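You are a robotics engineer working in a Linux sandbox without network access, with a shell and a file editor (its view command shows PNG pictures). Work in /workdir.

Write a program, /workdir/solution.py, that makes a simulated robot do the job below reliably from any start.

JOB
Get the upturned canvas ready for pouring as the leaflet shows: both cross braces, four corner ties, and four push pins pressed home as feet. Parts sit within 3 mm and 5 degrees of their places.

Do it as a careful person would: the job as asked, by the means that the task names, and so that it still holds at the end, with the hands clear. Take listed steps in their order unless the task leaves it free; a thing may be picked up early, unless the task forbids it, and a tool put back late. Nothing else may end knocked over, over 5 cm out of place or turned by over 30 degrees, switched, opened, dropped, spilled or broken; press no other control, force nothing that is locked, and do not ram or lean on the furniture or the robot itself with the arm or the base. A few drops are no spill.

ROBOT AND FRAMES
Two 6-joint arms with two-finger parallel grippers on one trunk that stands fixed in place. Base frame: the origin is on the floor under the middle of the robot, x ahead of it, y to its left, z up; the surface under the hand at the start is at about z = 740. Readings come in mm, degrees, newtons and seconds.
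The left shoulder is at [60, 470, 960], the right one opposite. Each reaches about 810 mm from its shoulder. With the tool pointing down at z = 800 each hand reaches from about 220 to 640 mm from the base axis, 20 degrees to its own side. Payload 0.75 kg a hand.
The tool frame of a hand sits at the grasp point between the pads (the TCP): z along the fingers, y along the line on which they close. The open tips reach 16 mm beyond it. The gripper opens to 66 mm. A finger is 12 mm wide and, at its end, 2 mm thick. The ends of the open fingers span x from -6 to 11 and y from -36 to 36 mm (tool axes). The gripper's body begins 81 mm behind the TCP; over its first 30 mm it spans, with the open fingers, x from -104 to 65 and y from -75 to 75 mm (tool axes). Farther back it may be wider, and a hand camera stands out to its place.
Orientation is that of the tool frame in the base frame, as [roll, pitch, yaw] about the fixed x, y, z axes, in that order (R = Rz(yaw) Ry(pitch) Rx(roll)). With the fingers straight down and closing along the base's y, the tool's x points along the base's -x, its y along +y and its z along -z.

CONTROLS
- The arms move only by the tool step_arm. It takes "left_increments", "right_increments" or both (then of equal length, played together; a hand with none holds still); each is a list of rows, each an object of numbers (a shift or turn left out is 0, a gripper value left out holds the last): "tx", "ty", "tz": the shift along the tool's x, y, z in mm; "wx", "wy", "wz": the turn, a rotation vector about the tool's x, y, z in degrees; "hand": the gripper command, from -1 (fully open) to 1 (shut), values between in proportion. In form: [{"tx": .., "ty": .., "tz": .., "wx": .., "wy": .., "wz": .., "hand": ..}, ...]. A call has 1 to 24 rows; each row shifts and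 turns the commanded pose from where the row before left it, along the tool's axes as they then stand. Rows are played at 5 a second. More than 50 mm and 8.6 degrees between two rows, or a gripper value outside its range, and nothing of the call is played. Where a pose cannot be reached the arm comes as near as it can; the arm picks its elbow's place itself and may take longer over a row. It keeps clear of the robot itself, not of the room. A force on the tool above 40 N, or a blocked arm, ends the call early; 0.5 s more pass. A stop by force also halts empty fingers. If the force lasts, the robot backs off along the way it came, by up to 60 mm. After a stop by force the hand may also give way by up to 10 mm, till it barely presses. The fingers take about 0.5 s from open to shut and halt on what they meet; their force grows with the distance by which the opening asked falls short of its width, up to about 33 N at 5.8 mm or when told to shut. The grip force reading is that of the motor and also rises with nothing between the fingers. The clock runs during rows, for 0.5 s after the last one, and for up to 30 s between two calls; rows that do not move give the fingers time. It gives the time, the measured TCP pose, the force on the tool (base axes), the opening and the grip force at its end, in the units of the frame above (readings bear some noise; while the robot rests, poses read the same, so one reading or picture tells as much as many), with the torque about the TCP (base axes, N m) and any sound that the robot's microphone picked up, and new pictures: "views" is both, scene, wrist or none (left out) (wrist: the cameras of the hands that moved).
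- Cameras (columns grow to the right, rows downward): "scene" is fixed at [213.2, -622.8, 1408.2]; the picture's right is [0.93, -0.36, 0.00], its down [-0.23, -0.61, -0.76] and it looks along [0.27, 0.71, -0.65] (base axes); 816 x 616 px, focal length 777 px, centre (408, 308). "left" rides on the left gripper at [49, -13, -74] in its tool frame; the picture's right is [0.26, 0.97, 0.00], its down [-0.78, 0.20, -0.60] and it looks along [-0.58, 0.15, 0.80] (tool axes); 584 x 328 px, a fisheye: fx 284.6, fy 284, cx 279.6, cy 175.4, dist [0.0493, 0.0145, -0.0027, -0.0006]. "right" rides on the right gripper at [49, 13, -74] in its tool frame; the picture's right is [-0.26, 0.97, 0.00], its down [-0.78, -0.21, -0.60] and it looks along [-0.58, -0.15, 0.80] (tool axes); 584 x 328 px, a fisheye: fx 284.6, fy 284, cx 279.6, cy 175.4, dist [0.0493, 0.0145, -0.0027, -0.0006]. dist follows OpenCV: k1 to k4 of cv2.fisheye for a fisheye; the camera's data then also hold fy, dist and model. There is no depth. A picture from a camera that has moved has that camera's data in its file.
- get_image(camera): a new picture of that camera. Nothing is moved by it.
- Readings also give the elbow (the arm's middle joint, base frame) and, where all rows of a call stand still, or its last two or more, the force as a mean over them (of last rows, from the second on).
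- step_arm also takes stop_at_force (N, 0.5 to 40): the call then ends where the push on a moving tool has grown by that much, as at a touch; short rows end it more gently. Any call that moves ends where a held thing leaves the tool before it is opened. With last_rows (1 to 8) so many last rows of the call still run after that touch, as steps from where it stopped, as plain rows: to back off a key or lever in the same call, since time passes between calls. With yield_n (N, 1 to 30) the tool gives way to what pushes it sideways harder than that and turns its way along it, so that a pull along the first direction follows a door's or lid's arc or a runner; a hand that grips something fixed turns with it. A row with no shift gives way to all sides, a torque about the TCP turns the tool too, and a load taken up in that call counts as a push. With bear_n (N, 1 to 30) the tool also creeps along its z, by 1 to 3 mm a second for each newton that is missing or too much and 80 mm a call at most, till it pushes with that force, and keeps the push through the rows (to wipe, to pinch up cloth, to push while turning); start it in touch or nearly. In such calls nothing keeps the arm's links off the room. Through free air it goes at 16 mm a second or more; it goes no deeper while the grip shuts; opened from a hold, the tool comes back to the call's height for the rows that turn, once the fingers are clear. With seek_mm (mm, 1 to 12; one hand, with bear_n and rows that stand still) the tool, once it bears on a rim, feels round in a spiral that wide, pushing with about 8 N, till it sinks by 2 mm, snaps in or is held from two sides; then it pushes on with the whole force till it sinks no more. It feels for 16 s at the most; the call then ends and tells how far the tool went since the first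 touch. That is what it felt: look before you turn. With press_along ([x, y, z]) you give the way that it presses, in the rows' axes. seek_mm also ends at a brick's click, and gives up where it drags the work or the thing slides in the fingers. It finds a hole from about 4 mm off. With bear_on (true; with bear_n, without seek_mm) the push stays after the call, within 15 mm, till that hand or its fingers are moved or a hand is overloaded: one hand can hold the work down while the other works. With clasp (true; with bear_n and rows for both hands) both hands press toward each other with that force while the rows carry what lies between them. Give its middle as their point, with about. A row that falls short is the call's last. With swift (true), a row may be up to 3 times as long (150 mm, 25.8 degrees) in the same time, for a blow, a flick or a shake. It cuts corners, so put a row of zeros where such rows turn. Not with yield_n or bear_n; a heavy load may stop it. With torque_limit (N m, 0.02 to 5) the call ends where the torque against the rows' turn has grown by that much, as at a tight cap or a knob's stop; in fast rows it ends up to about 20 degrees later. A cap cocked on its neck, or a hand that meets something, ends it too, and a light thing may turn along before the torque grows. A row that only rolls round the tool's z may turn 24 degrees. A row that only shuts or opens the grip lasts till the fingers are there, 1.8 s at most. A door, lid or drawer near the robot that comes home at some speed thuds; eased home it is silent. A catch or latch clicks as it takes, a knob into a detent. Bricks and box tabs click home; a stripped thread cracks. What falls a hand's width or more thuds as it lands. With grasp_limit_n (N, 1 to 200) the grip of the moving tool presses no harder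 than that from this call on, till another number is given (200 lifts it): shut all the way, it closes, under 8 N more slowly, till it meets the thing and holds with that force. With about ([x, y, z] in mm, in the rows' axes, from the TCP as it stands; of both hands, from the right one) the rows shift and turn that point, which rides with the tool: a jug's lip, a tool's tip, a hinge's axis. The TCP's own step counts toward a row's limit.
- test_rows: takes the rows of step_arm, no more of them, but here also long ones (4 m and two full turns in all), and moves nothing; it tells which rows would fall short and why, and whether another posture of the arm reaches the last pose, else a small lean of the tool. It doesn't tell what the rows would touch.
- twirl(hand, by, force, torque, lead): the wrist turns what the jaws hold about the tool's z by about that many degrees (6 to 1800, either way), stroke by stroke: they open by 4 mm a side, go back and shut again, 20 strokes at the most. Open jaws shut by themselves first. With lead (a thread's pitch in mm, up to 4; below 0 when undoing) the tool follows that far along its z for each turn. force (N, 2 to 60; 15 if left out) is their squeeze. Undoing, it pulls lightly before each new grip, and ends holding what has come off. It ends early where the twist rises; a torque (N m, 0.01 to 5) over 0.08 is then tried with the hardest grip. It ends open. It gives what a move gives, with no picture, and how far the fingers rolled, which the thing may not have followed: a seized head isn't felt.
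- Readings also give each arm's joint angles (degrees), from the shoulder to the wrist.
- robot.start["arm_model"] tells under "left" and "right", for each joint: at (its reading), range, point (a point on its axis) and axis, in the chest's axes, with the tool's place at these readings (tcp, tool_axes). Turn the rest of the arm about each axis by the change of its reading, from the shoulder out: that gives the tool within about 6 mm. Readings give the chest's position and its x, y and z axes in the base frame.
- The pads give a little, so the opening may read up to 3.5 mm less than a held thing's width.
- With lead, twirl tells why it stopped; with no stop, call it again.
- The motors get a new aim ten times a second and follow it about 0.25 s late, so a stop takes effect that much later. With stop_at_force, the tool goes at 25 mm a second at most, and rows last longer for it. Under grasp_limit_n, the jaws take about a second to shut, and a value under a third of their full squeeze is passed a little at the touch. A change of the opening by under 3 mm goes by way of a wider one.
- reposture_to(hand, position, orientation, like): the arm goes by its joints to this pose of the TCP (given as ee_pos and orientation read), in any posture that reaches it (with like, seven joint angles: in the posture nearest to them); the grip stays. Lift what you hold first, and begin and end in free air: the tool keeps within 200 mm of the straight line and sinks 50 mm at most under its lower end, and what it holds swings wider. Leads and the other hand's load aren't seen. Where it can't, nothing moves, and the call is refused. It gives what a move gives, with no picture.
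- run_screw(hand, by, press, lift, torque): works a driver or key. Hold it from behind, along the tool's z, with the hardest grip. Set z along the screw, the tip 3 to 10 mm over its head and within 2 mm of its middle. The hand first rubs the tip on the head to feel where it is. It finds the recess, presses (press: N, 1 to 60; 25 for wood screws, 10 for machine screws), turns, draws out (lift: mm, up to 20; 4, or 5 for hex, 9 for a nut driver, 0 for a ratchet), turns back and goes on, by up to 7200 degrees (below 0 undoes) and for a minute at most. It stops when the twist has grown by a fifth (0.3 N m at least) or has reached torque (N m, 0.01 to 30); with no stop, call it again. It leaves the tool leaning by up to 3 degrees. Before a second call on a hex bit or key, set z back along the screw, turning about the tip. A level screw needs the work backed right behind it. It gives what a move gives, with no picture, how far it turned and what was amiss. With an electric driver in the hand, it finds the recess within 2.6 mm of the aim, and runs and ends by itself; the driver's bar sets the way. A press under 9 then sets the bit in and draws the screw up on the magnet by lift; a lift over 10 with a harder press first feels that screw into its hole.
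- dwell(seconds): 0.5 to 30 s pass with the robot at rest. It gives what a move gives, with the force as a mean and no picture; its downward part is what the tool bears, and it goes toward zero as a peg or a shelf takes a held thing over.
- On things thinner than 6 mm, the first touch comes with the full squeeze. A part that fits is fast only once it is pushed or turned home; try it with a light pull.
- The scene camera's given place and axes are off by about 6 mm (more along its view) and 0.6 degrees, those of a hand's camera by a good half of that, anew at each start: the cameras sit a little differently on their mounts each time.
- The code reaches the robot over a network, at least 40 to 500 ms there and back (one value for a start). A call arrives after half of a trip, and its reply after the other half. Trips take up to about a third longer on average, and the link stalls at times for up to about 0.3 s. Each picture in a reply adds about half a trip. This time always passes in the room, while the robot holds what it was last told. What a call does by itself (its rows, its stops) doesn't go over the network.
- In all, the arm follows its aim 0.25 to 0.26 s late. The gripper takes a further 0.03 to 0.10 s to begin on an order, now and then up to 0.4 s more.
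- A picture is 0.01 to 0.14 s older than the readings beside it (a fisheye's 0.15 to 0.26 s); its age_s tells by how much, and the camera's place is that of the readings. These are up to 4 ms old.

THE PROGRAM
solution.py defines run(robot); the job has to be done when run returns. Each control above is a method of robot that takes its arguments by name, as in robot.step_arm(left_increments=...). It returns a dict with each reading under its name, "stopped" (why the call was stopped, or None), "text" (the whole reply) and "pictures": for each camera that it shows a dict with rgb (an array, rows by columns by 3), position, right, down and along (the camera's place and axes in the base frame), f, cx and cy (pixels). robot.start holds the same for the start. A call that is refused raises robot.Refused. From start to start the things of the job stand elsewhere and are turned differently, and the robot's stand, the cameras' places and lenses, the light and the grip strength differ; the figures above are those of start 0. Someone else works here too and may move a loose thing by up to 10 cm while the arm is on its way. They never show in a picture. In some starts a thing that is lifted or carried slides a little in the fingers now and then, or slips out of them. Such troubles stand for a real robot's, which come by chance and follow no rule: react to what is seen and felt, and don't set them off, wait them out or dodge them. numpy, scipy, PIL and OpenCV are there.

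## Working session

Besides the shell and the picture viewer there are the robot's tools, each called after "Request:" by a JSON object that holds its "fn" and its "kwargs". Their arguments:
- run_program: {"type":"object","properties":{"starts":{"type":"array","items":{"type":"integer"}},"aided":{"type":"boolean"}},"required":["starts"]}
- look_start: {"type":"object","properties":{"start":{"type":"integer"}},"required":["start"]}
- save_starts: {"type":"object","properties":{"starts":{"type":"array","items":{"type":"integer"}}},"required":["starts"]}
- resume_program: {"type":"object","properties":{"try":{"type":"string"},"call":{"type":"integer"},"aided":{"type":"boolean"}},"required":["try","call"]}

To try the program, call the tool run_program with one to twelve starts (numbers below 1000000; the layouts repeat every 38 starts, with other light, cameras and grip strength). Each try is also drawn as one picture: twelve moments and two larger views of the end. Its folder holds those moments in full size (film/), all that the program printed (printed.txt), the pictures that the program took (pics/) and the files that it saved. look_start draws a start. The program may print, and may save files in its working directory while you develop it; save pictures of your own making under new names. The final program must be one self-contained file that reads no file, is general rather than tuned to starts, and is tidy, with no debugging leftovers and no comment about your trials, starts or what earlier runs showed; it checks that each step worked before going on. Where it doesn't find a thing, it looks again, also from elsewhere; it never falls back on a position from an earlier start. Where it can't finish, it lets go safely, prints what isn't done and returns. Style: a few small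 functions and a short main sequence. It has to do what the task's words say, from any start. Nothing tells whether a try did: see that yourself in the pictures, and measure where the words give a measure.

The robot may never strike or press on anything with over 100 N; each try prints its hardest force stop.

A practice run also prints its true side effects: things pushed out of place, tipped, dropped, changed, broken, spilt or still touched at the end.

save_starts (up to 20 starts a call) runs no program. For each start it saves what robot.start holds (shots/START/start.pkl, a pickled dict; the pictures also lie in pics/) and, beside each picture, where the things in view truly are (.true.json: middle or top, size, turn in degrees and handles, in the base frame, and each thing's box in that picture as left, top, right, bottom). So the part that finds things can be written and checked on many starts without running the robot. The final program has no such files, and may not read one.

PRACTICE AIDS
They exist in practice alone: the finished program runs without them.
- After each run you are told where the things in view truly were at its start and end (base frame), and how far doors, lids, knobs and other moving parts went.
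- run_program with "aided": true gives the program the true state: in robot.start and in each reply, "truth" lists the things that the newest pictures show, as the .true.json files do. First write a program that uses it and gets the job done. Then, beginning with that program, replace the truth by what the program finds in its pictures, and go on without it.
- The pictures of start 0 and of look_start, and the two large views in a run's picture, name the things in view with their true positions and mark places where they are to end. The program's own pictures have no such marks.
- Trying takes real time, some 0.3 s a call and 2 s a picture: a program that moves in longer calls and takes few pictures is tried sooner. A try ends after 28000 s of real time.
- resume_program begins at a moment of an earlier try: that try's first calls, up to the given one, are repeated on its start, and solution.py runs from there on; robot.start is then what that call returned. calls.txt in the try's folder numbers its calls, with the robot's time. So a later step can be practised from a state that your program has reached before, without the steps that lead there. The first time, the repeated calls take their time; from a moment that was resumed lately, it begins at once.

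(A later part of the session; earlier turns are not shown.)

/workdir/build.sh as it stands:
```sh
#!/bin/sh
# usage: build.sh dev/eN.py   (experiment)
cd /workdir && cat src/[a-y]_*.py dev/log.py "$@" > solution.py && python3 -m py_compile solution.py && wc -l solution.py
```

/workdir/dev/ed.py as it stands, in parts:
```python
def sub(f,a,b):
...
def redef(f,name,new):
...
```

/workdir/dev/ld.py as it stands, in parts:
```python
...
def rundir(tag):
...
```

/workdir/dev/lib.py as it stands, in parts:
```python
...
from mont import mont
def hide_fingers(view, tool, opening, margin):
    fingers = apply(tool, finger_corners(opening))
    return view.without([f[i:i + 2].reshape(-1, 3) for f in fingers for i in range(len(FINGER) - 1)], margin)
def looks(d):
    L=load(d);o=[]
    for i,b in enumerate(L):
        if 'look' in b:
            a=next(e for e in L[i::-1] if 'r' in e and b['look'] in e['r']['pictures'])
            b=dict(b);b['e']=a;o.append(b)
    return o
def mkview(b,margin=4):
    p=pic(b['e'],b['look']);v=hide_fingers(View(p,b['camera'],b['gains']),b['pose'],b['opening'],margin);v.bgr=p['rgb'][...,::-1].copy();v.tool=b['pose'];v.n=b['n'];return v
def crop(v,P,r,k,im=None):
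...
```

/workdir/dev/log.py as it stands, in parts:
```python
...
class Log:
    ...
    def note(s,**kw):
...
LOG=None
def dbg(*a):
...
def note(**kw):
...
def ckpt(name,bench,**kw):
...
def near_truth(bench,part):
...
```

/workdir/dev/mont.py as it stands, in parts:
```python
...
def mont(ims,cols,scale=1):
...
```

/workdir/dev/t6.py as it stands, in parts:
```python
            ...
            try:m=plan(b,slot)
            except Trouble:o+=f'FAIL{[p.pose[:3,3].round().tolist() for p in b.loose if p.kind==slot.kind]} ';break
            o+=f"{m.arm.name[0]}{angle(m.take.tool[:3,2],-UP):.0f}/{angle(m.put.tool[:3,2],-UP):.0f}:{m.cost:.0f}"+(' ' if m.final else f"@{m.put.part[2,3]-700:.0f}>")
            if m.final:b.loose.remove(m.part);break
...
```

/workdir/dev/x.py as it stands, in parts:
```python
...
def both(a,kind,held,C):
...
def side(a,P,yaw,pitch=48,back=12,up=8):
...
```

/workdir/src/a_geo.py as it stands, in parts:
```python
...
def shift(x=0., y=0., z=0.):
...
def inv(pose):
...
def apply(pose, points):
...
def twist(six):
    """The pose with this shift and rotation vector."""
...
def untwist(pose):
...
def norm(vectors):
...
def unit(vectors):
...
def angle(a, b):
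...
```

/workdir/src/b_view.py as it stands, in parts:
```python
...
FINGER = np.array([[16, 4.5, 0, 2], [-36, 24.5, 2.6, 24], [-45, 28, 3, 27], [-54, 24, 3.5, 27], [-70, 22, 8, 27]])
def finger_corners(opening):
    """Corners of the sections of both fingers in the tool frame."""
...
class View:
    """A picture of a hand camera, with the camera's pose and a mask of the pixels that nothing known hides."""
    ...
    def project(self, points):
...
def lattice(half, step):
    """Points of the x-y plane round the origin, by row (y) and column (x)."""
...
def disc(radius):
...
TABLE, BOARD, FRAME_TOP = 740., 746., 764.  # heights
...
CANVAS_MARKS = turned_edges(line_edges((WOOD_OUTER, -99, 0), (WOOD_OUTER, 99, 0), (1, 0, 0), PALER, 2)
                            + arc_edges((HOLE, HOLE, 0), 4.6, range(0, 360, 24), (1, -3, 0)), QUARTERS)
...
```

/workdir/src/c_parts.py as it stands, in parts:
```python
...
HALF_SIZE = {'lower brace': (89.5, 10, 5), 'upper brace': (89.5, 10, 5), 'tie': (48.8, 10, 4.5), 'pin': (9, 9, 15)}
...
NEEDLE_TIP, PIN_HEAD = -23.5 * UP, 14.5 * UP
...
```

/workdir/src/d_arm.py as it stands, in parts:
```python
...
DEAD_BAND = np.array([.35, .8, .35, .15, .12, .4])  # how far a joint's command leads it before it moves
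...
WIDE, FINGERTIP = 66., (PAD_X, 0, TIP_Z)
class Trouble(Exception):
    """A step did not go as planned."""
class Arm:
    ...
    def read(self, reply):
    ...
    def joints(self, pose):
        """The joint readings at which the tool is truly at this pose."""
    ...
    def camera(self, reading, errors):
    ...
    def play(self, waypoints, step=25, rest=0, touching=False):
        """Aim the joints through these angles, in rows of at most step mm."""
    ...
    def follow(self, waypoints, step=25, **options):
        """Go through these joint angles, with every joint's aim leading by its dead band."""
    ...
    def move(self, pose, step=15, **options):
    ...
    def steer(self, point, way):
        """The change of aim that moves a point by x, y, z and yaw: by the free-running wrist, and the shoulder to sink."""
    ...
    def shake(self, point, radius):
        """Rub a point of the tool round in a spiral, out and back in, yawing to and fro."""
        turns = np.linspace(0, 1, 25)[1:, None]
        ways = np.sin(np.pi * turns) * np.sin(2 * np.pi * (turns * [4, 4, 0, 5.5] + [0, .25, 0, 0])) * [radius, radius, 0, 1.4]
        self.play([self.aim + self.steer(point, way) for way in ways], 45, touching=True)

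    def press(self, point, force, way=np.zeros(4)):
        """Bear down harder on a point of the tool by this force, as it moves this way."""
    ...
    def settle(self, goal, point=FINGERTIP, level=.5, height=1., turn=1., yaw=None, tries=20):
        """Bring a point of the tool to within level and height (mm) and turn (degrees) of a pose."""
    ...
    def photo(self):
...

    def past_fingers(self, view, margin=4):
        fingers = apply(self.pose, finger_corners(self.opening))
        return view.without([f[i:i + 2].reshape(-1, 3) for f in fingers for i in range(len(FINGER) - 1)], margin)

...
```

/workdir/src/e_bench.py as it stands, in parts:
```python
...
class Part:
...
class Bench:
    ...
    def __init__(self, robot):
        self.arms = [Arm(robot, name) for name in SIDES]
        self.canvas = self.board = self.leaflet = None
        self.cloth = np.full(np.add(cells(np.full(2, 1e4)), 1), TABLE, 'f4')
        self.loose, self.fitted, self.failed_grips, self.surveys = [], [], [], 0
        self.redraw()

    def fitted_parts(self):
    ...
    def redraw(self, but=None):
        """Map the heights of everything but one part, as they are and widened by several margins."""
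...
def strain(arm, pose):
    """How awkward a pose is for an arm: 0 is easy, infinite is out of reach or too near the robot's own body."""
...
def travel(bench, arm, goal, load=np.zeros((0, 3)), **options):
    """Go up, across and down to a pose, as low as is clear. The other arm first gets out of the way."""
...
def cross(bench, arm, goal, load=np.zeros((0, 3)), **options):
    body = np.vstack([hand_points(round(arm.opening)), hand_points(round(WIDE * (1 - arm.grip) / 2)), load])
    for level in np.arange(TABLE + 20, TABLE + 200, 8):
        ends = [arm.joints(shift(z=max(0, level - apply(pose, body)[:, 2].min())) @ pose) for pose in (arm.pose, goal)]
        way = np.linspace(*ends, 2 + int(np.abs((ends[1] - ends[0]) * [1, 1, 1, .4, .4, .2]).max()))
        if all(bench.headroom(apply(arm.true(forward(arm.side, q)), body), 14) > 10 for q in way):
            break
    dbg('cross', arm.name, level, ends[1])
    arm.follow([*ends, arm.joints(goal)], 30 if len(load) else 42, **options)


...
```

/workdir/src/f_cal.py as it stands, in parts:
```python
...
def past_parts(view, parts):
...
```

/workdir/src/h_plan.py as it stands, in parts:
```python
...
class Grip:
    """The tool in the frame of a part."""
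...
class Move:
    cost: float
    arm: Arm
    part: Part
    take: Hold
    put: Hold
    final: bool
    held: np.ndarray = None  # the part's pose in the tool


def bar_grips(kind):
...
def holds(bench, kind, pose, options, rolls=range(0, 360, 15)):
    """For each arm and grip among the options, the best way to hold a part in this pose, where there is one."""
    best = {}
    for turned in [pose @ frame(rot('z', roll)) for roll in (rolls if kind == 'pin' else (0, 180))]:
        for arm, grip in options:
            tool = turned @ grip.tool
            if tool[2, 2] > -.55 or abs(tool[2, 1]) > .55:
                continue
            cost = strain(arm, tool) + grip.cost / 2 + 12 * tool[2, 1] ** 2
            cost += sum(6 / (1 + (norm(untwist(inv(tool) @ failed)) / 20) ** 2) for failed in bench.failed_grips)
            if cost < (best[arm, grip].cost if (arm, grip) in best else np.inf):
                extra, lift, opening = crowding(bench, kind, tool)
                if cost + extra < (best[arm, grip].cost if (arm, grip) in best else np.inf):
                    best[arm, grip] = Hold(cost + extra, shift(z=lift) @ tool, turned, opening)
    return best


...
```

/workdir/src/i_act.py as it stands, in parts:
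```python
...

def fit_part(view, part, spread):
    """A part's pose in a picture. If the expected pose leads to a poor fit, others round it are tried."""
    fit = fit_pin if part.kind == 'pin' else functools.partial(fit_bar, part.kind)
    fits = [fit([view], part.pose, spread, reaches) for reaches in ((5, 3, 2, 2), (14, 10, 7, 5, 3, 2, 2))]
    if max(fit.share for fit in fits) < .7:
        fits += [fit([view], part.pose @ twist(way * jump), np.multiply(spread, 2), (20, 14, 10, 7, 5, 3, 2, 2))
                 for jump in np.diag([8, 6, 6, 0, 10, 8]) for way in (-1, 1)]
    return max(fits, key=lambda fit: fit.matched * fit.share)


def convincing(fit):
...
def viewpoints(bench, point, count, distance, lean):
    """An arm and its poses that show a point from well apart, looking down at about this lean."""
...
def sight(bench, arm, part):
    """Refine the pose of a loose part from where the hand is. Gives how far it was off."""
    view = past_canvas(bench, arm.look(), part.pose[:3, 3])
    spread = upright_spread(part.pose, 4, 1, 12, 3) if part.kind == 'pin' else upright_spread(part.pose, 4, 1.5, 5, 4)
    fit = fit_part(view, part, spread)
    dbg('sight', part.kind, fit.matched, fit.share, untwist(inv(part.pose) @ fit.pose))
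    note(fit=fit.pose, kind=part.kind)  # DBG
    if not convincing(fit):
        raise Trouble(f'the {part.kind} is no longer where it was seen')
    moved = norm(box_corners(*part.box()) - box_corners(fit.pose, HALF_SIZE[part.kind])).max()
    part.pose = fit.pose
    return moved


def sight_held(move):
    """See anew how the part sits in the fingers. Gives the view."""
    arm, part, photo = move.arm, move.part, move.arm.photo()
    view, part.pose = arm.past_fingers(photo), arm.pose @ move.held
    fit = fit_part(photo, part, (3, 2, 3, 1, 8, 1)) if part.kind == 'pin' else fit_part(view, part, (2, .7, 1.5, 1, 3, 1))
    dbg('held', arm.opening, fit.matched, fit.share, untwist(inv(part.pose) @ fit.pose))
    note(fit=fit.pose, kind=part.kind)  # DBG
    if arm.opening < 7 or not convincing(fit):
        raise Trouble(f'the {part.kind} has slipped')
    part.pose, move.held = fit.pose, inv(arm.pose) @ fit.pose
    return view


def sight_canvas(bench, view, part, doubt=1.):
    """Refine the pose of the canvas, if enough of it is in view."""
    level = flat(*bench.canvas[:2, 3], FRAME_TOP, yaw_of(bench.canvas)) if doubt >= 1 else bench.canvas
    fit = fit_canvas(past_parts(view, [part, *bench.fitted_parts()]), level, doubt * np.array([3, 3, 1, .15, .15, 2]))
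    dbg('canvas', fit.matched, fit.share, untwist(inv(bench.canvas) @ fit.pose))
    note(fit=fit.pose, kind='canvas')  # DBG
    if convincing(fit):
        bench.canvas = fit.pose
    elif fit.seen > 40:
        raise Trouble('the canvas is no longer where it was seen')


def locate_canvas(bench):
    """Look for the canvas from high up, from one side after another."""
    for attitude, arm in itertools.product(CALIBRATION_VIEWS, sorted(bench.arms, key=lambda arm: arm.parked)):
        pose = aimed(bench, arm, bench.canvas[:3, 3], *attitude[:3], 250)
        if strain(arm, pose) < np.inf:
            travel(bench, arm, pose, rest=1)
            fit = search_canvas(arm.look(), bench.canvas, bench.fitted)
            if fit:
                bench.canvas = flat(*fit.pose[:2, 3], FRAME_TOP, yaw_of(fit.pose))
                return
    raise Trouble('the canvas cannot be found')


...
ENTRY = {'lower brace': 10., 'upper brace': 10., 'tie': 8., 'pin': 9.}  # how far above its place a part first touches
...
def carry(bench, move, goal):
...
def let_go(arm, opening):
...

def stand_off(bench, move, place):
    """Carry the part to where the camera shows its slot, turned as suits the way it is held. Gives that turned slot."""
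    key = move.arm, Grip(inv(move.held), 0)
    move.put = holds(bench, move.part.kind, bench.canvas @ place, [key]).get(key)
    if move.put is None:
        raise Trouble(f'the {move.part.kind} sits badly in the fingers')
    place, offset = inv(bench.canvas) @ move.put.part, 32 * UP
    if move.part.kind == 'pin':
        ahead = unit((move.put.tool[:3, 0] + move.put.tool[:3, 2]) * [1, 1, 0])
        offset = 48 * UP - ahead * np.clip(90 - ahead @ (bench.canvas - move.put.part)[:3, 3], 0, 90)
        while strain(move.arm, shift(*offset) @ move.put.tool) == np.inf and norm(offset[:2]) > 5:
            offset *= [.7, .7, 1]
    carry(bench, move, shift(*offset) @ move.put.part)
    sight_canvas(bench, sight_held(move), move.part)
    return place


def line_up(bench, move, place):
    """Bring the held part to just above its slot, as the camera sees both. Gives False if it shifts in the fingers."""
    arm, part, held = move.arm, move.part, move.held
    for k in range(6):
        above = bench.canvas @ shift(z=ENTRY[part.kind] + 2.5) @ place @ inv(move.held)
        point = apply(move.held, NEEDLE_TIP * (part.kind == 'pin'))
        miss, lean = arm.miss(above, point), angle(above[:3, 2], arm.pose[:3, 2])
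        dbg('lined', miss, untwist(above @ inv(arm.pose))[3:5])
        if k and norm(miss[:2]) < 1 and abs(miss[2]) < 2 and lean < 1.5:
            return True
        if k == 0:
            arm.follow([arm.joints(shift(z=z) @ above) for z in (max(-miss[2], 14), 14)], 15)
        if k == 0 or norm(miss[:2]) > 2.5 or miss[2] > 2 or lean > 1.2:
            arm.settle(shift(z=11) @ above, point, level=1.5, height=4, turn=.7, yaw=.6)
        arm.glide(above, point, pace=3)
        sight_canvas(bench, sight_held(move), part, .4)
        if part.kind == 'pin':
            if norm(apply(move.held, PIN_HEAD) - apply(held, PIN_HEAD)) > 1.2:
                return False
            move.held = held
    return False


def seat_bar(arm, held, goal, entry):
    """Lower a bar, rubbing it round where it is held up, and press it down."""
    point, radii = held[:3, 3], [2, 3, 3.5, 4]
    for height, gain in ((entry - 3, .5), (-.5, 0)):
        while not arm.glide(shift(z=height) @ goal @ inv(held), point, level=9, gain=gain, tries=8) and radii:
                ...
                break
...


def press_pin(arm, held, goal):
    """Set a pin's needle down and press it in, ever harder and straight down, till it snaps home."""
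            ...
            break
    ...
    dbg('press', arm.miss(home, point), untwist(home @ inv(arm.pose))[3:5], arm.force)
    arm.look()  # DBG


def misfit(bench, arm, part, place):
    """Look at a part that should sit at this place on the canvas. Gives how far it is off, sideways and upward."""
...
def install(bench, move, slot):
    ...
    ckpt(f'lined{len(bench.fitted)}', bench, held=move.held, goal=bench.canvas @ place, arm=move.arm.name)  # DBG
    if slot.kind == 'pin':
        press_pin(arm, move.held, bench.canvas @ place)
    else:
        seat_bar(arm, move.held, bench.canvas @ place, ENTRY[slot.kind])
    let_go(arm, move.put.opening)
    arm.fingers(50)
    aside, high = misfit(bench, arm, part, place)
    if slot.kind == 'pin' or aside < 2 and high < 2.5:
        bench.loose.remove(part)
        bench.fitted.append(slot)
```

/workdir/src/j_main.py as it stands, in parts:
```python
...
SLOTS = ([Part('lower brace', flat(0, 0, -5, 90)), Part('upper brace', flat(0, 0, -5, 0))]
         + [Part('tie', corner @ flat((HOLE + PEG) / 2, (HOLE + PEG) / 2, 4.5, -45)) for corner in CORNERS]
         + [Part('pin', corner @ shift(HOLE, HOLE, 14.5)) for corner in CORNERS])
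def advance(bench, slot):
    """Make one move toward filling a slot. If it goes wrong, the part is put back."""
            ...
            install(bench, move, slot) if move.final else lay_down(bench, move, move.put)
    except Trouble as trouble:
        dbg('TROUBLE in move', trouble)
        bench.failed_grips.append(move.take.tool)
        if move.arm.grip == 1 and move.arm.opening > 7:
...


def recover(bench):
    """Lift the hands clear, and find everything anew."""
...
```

View /workdir/tmp/a.jpg

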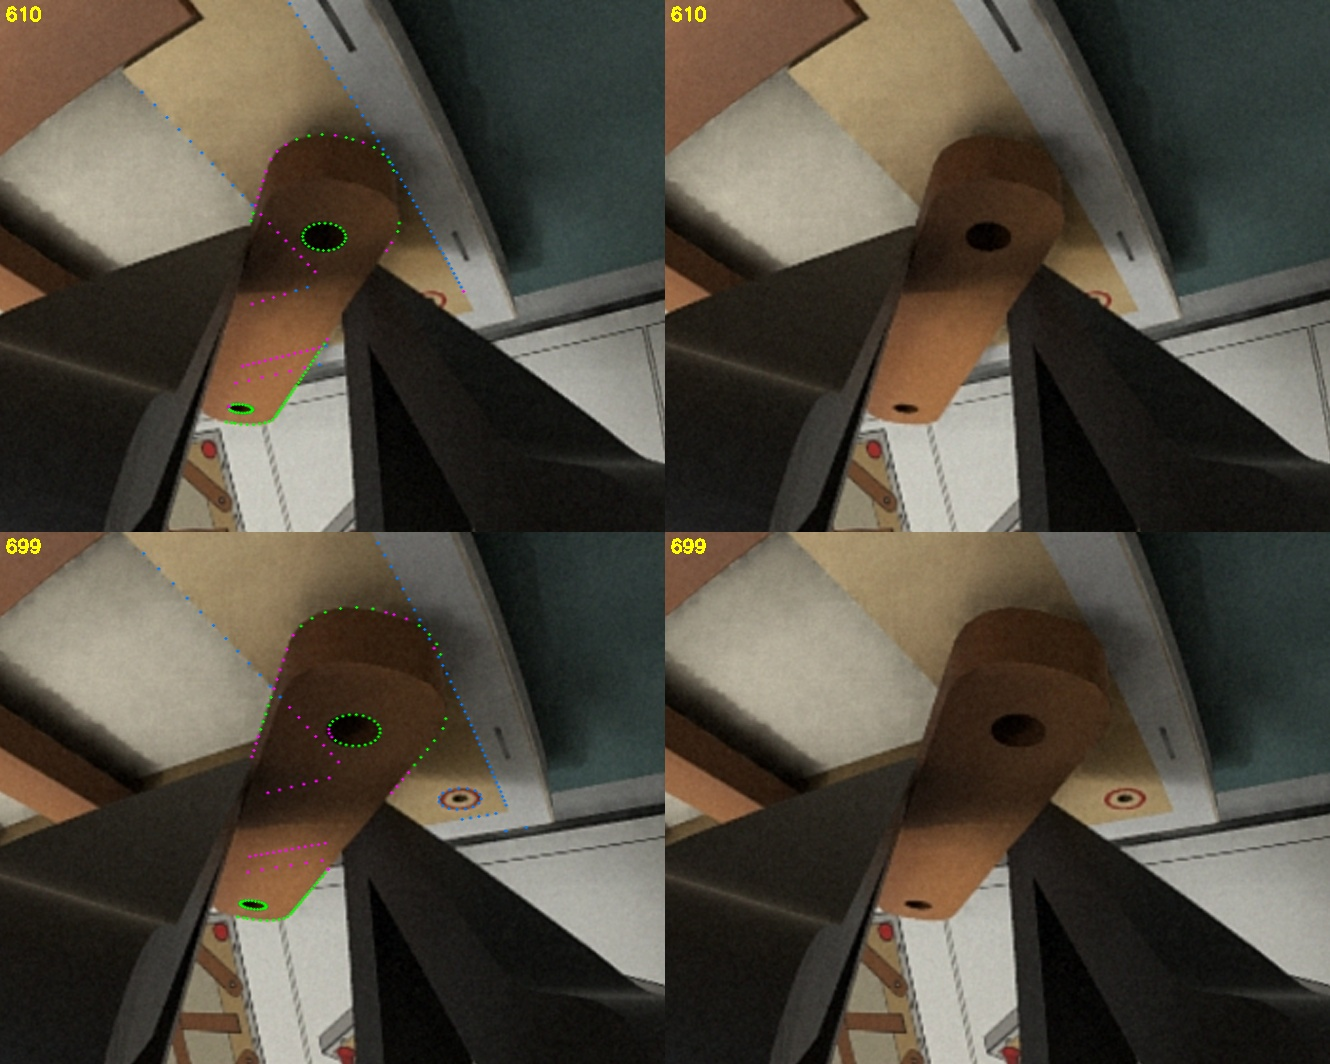

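```bash
cd /workdir/dev && python3 - <<'E'
from ed import *
redef('b','without','''
    def without(self, solids, margin=3, where=True):
        """This view with convex solids, each given by its corners, masked out."""
        hidden = np.zeros(self.clear.shape, 'u1')
        for corners in solids:
            if apply(inv(self.camera), corners)[:, 2].max() < 0:
                continue
            a, b = np.triu_indices(len(corners), 1)
            outline = self.project(np.linspace(corners[a], corners[b], 5).reshape(-1, 3))
            cv2.fillConvexPoly(hidden, cv2.convexHull(outline.round().astype('i4')), 1)
        view = copy.copy(self)
        view.clear = self.clear * (1 - cv2.dilate(hidden, disc(margin)) * where)
        return view

    def past_fingers(self, tool, opening, margin=6):
        grey = ((np.hypot(self.red, self.yellow) < .055) & (self.light < 400)).astype('u1')
        grey = cv2.morphologyEx(cv2.morphologyEx(grey, cv2.MORPH_CLOSE, disc(1)), cv2.MORPH_OPEN, disc(1))
        fingers = apply(tool, finger_corners(opening))
        return self.without([finger[i:i + 2].reshape(-1, 3) for finger in fingers for i in range(len(FINGER) - 1)],
                            margin, cv2.dilate(grey, disc(2)))
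''')
redef('d','past_fingers','')
redef('d','look','''
    def look(self, margin=6):
        return self.photo().past_fingers(self.pose, self.opening, margin)
''')
sub('i','arm.past_fingers(photo)','photo.past_fingers(arm.pose, arm.opening)')
s=open('lib.py').read();a=s.index('def hide_fingers');b=s.index('def looks');s=s[:a]+s[b:]
s=s.replace("def mkview(b,margin=4)","def mkview(b,margin=6)").replace("hide_fingers(View(p,b['camera'],b['gains']),b['pose']","View(p,b['camera'],b['gains']).past_fingers(b['pose']");open('lib.py','w').write(s)
E
cat > t15.py <<'E'
from ov import *
ims=[]
for t,ns in (('022_start1',(74,610,1067,1122)),('022_start0',(79,282)),('021_start2',(75,)),('021_start34',(78,)),('018_start34',(200,))):
    B=looks(rundir(t))
    for n in ns:
        v=mkview(min(B,key=lambda b:abs(b['n']-n)));im=v.bgr.copy();im[...,0]=np.where(v.clear<.5,140,im[...,0]);ims.append(im[40:,60:520])
cv2.imwrite('/workdir/tmp/a.jpg',mont(ims,3))
E
python3 t15.py
```

```text
(no output)
```

View /workdir/tmp/a.jpg

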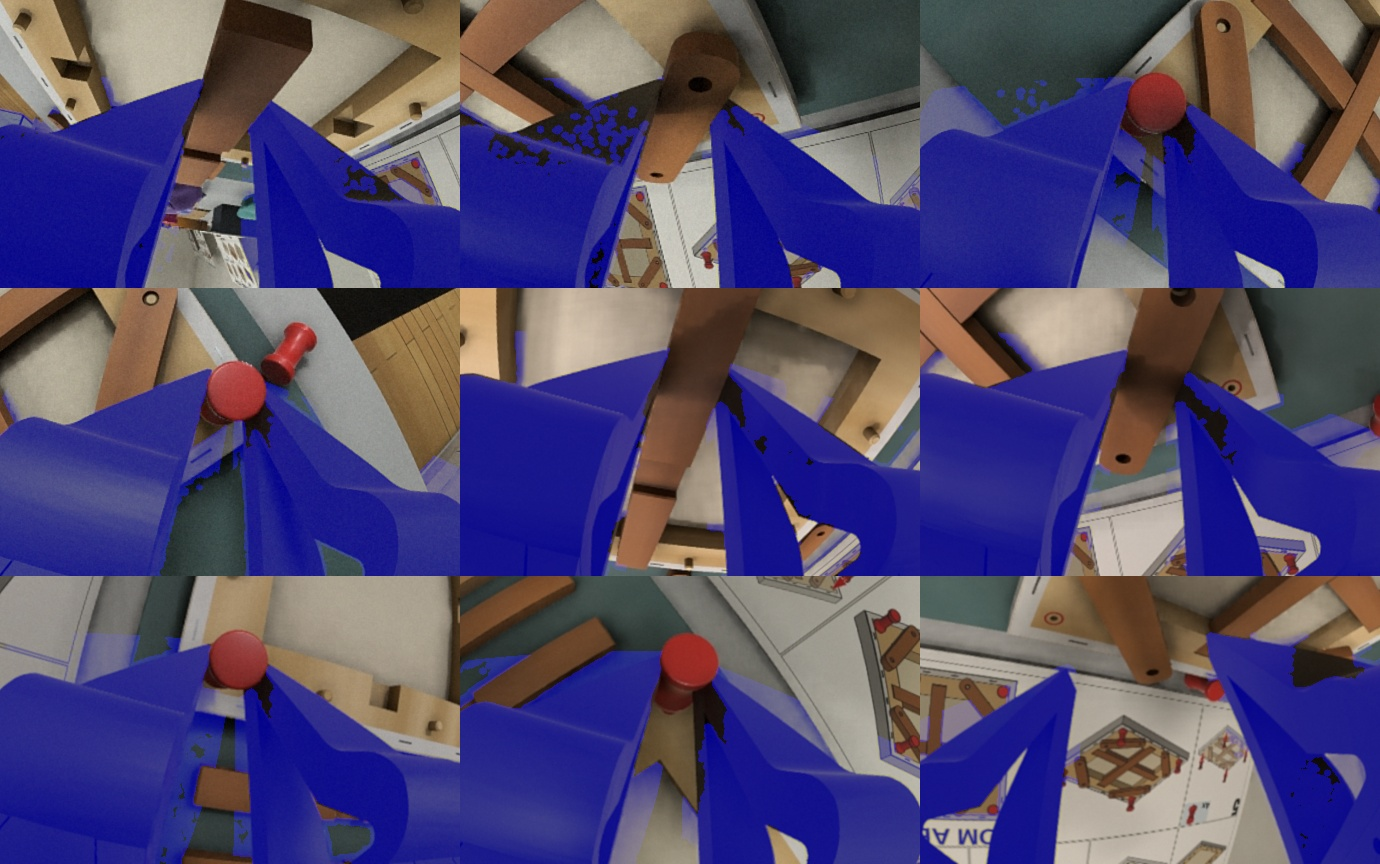

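```bash
cd /workdir/dev && python3 - <<'E'
from ed import *
sub('b','np.hypot(self.red, self.yellow) < .055)','np.hypot(self.red, self.yellow) < .045 + 6 / self.light)')
redef('d','glide','''
    def glide(self, goal, point=FINGERTIP, level=1., pace=2., gain=.6, tries=14):
        """Ease a point of the tool down to a pose, to within level of it sideways. Gives False if it is held up."""
        stalls, shoulder_joint = 0, np.eye(6)[1]
        for _ in range(tries):
            miss, before, lead = self.miss(goal, point), self.q[1], (self.aim - self.q)[1]
            note(glide=miss, force=self.force, lead=self.aim - self.q)  # DBG
            aside, height = norm(miss[:2]), -miss[2]
            if aside < level and height < 1:
                return True
            sink = min(.7 * height, pace) * (height >= 1) * (.4 if aside > level + height / 3 else 1)
            change = self.steer(point, np.r_[gain * miss[:2], -sink, gain * miss[3]])
            slack = max(0, .6 * DEAD_BAND[1] - lead) if sink else min(0, .3 * DEAD_BAND[1] - lead)
            self.play([self.aim + change + slack * shoulder_joint], 5, touching=True)
            stalls = (stalls + 1) * (self.q[1] - before < .45 * change[1])
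            if stalls > 1 and (self.aim - self.q)[1] > DEAD_BAND[1] + .3 and self.force[2] > 4:
                break
        return self.miss(goal, point)[2] > -1
''')
sub('d','''        self.play([self.aim + self.steer(point, way) for way in ways], 45, touching=True)
''','''        eased = self.q + np.clip(self.aim - self.q, -1.7 * DEAD_BAND[1], 1.7 * DEAD_BAND[1])
        self.play([eased + self.steer(point, way) for way in ways], 45, touching=True)
''')
sub('e','np.arange(TABLE + 20, TABLE + 200, 8)','np.arange(TABLE + 32, TABLE + 200, 8)')
sub('h','sum(6 / (1 + (norm(untwist(inv(tool) @ failed)) / 20) ** 2) for failed','sum(5 * np.exp(-(norm(untwist(inv(tool) @ failed)) / 18) ** 2) for failed')
redef('i','fit_part','''
def fit_part(views, part, spread):
    """A part's pose in some pictures. If the expected pose leads to a poor fit, others round it are tried."""
    fit = fit_pin if part.kind == 'pin' else functools.partial(fit_bar, part.kind)
    fits = [fit(views, part.pose, spread, reaches) for reaches in ((5, 3, 2, 2), (14, 10, 7, 5, 3, 2, 2))]
    if max(fit.share for fit in fits) < (.7 if part.kind == 'pin' else .85):
        fits += [fit(views, part.pose @ twist(way * jump), np.multiply(spread, 2), (20, 14, 10, 7, 5, 3, 2, 2))
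                 for jump in np.diag([8, 6, 6, 1, 8, 6]) for way in (-1, 1)]
    return max(fits, key=lambda fit: fit.matched * fit.share)
''')
sub('i','fit = fit_part(view, part, spread)','fit = fit_part([view], part, spread)')
sub('i',"fit_part(photo, part, (3, 2, 3, 1, 8, 1)) if part.kind == 'pin' else fit_part(view, part, (2, .7, 1.5, 1, 3, 1))","fit_part([photo], part, (3, 2, 3, 1, 8, 1)) if part.kind == 'pin' else fit_part([view], part, (2, .7, 2, 1, 3, 1))")
redef('i','stand_off','''
def outlook(bench, view, camera, point):
    """How much of the frame round a point would be in view from another camera pose, on its worse side."""
    view, marks = copy.copy(view), apply(bench.canvas, CANVAS_MARKS[:, :3])
    view.camera = camera
    weights = view.sees(marks) * unit(camera[:3, 3] - marks)[:, 2] ** 2 / (1 + (norm(marks - point) / 120) ** 2)
    return (weights @ CANVAS_MARKS[:, 3:5] ** 2).min()


def stand_off(bench, move, place):
    """Carry the part to where the camera shows its slot, turned as suits the way it is held. Gives that turned slot."""
    arm, grip = move.arm, Grip(inv(move.held), 0)
    put = move.put = holds(bench, move.part.kind, bench.canvas @ place, [(arm, grip)]).get((arm, grip))
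    if put is None:
        raise Trouble(f'the {move.part.kind} sits badly in the fingers')
    view = past_parts(move.view, [move.part])

    def cost(offset):
        sees = outlook(bench, view, offset @ put.tool @ arm.mount, put.part[:3, 3])
        return strain(arm, offset @ put.tool) + norm(offset[:2, 3]) / 20 + 150 / (sees + 5)

    offset = min((shift(x, y, 46) for x, y, _ in lattice((90, 90), 30).reshape(-1, 3)), key=cost)
    dbg('stand', offset[:2, 3], outlook(bench, view, offset @ put.tool @ arm.mount, put.part[:3, 3]), outlook(bench, view, shift(z=46) @ put.tool @ arm.mount, put.part[:3, 3]))
    carry(bench, move, offset @ put.part)
    sight_held(move)
    sight_canvas(bench, move.view, [move.part])
    return inv(bench.canvas @ inv(bench.canvas)) @ place
''')
sub('i','''    sight_held(move)
    sight_canvas(bench, move.view, [move.part])
    return inv(bench.canvas @ inv(bench.canvas)) @ place
''','''    place = inv(bench.canvas) @ put.part
    sight_held(move)
    sight_canvas(bench, move.view, [move.part])
    return place
''')
sub('i','''    """See anew how the part sits in the fingers. Gives the view."""''','''    """See anew how the part sits in the fingers."""''')
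sub('i','''    part.pose, move.held = fit.pose, inv(arm.pose) @ fit.pose
    return view
''','''    part.pose, move.held, move.view = fit.pose, inv(arm.pose) @ fit.pose, view
''')
sub('h','''pose in the tool
''','''pose in the tool
    view: View = None  # the last picture of it
''')
sub('i','def sight_canvas(bench, view, part, doubt=1.):','def sight_canvas(bench, view, parts, doubt=1.):')
sub('i','[part, *bench.fitted_parts()]','parts + bench.fitted_parts()')
sub('i','''    elif fit.seen > 40:''','''    elif fit.seen > 50 or doubt >= 1:''')
redef('i','line_up','''
def line_up(bench, move, place):
    """Bring the held part to just above its slot, as the camera sees both. Gives False if it shifts in the fingers."""
    arm, part, held = move.arm, move.part, move.held
    for k in range(5):
        above = bench.canvas @ shift(z=ENTRY[part.kind] + 5) @ place @ inv(move.held)
        point = apply(move.held, NEEDLE_TIP * (part.kind == 'pin'))
        miss, lean = arm.miss(above, point), angle(above[2, :3], arm.pose[2, :3])
        dbg('lined', miss, untwist(above @ inv(arm.pose))[3:5])
        if k and norm(miss[:2]) < 2 and abs(miss[2]) < 4 and abs(miss[3]) < 1 and lean < 1.5:
            arm.glide(above, point, level=.9, tries=4)
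            return True
        if k == 0:
            arm.follow([arm.joints(shift(z=z) @ above) for z in (max(-miss[2], 14), 14)], 15)
        if k == 0 or norm(miss[:2]) > 3 or miss[2] > 4 or lean > 1.2:
            arm.settle(shift(z=11) @ above, point, level=1.5, height=5, turn=.7, yaw=.6, tries=12)
        arm.glide(above, point, level=1.3, pace=4, tries=9)
        sight_held(move)
        sight_canvas(bench, move.view, [part], .3)
        if part.kind == 'pin':
            if norm(apply(move.held, PIN_HEAD) - apply(held, PIN_HEAD)) > 1.2:
                return False
            move.held = held
    return False
''')
redef('i','seat_bar','''
def seat_bar(arm, held, goal):
    """Lower a bar, rubbing it round where it is held up, and press it down."""
    point, home = held[:3, 3], goal @ inv(held)
    for radius in (1.5, 2.5, 3.5, 4, 0):
        arm.glide(shift(z=-1.5) @ home, point, level=9, gain=.5, tries=12)
        dbg('down', untwist(inv(goal) @ arm.pose @ held), arm.force)
        if arm.miss(home, point)[2] > -3 or not radius:
            break
        arm.shake(point, radius)
    arm.press(FINGERTIP, np.clip(10 - arm.force[2], 0, 7))
''')
sub('i','''    if slot.kind == 'pin':
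        press_pin(arm, move.held, bench.canvas @ place)
    else:
        seat_bar(arm, move.held, bench.canvas @ place, ENTRY[slot.kind])
    let_go(arm, move.put.opening)
    arm.fingers(50)
    aside, high = misfit(bench, arm, part, place)
    if slot.kind == 'pin' or aside < 2 and high < 2.5:
        bench.loose.remove(part)
        bench.fitted.append(slot)
''','''    (press_pin if slot.kind == 'pin' else seat_bar)(arm, move.held, bench.canvas @ place)
    let_go(arm, move.put.opening)
    bench.loose.remove(part)
    bench.fitted.append(slot)
    bench.redraw()
''')
sub('i','''    arm.look()  # DBG
''','')
redef('i','misfit','')
sub('i','''def locate_canvas(bench):''','''def inspect(bench, slots):
    """Look at filled slots from two sides. Gives how far each part is off its place, in mm and degrees."""
    centre, views, errors = np.mean([slot.pose[:3, 3] for slot in slots], 0), [], []
    arm, poses = viewpoints(bench, apply(bench.canvas, centre), 2, 120 + .7 * HALF_SIZE[slots[0].kind][0], 25)
    for pose in poses:
        arm.grip = -1.
        travel(bench, arm, pose, rest=1)
        views.append(arm.look())
        sight_canvas(bench, views[-1], [])
        views[-1].camera = inv(bench.canvas) @ views[-1].camera
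    for slot in slots:
        covers = [other for other in bench.fitted if other is not slot and other.pose[2, 3] > 0]
        fit = fit_part([past_parts(view, covers) for view in views] if slot.kind != 'pin' else views, slot, (3, 3, 3, 4, 4, 3))
        off = untwist(inv(slot.pose) @ fit.pose)
        note(fit=bench.canvas @ fit.pose, kind=slot.kind)  # DBG
        dbg('CHECK', slot.kind, fit.matched, fit.share, off, near_truth(bench, Part(slot.kind, bench.canvas @ slot.pose)))
        errors.append((norm(off[:3]), norm(off[3:])) if convincing(fit) else (np.inf, np.inf))
    return errors


def locate_canvas(bench):''')
redef('j','work','''
def confirm(bench):
    """Check the part that was fitted last. One that is not in its place counts as loose again."""
    slot = bench.fitted[-1]
    (distance, turn), = inspect(bench, [slot])
    if distance > (6 if slot.kind == 'pin' else 2.5) or turn > (15 if slot.kind == 'pin' else 4):
        bench.fitted.pop()
        raise Trouble(f'the {slot.kind} is not in its place')
    bench.confirmed += 1


def work(bench):
    troubles, lost = 0, False
    while bench.confirmed < len(SLOTS) and troubles < 7:
        ckpt(f'{len(bench.fitted)}_{LOG.n}', bench)  # DBG
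        try:
            if lost:
                recover(bench)
                lost = False
            elif bench.confirmed < len(bench.fitted):
                confirm(bench)
            else:
                advance(bench, SLOTS[len(bench.fitted)])
        except Trouble as trouble:
            dbg('TROUBLE', trouble)
            troubles, lost = troubles + 1, True
''')
sub('e','self.failed_grips, self.surveys = [], [], [], 0','self.failed_grips = [], [], []\n        self.surveys = self.confirmed = 0')
sub('j',"""    except Trouble as trouble:
        dbg('TROUBLE in move', trouble)
""","""    except Trouble:
""")
E
cat > ../s.sh <<'E'
#!/bin/sh
# one-line summaries of runs
for d in /workdir/runs/$1*; do python3 - $d <<'P'
import sys,re
d=sys.argv[1];o=[];last=''
try:L=open(d+'/dbg.txt').read().split('\n')[:-1]
except Exception:L=[]
for l in L:
    w=l.split()
    if len(w)<3:continue
    if w[2]=='CHECK':
        m=re.search(r'TRUE \[(.*)\] t(\d+)',l);k=w[3][0].upper()
        if m:
            v=[float(x) for x in m.group(1).split()];t=int(m.group(2));t=min(t,180-t);e=sum(x*x for x in v)**.5
            o.append(k+(f'({e:.1f},{t})@{w[0]}' if e>1.8 or t>2 else ''))
        else:o.append(k)
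    elif w[2]=='TROUBLE':o.append(f'[{w[0]} '+' '.join(w[3:])[:70]+']')
    elif w[2]=='PLAN':o.append('.' if 'True' in l else ',')
    elif w[2]=='down' and last=='down':o.append('~')
    elif w[2]=='!!' and 'snap' not in l and 'left the tool' not in l:o.append('{'+l[:60]+'}')
    last=w[2]
print(d.split('/')[-1],*(L[-1].split()[:2] if L else ''),''.join(o))
P
done
E
chmod +x ../s.sh; cd .. && ./build.sh
```

```text
1560 solution.py
```

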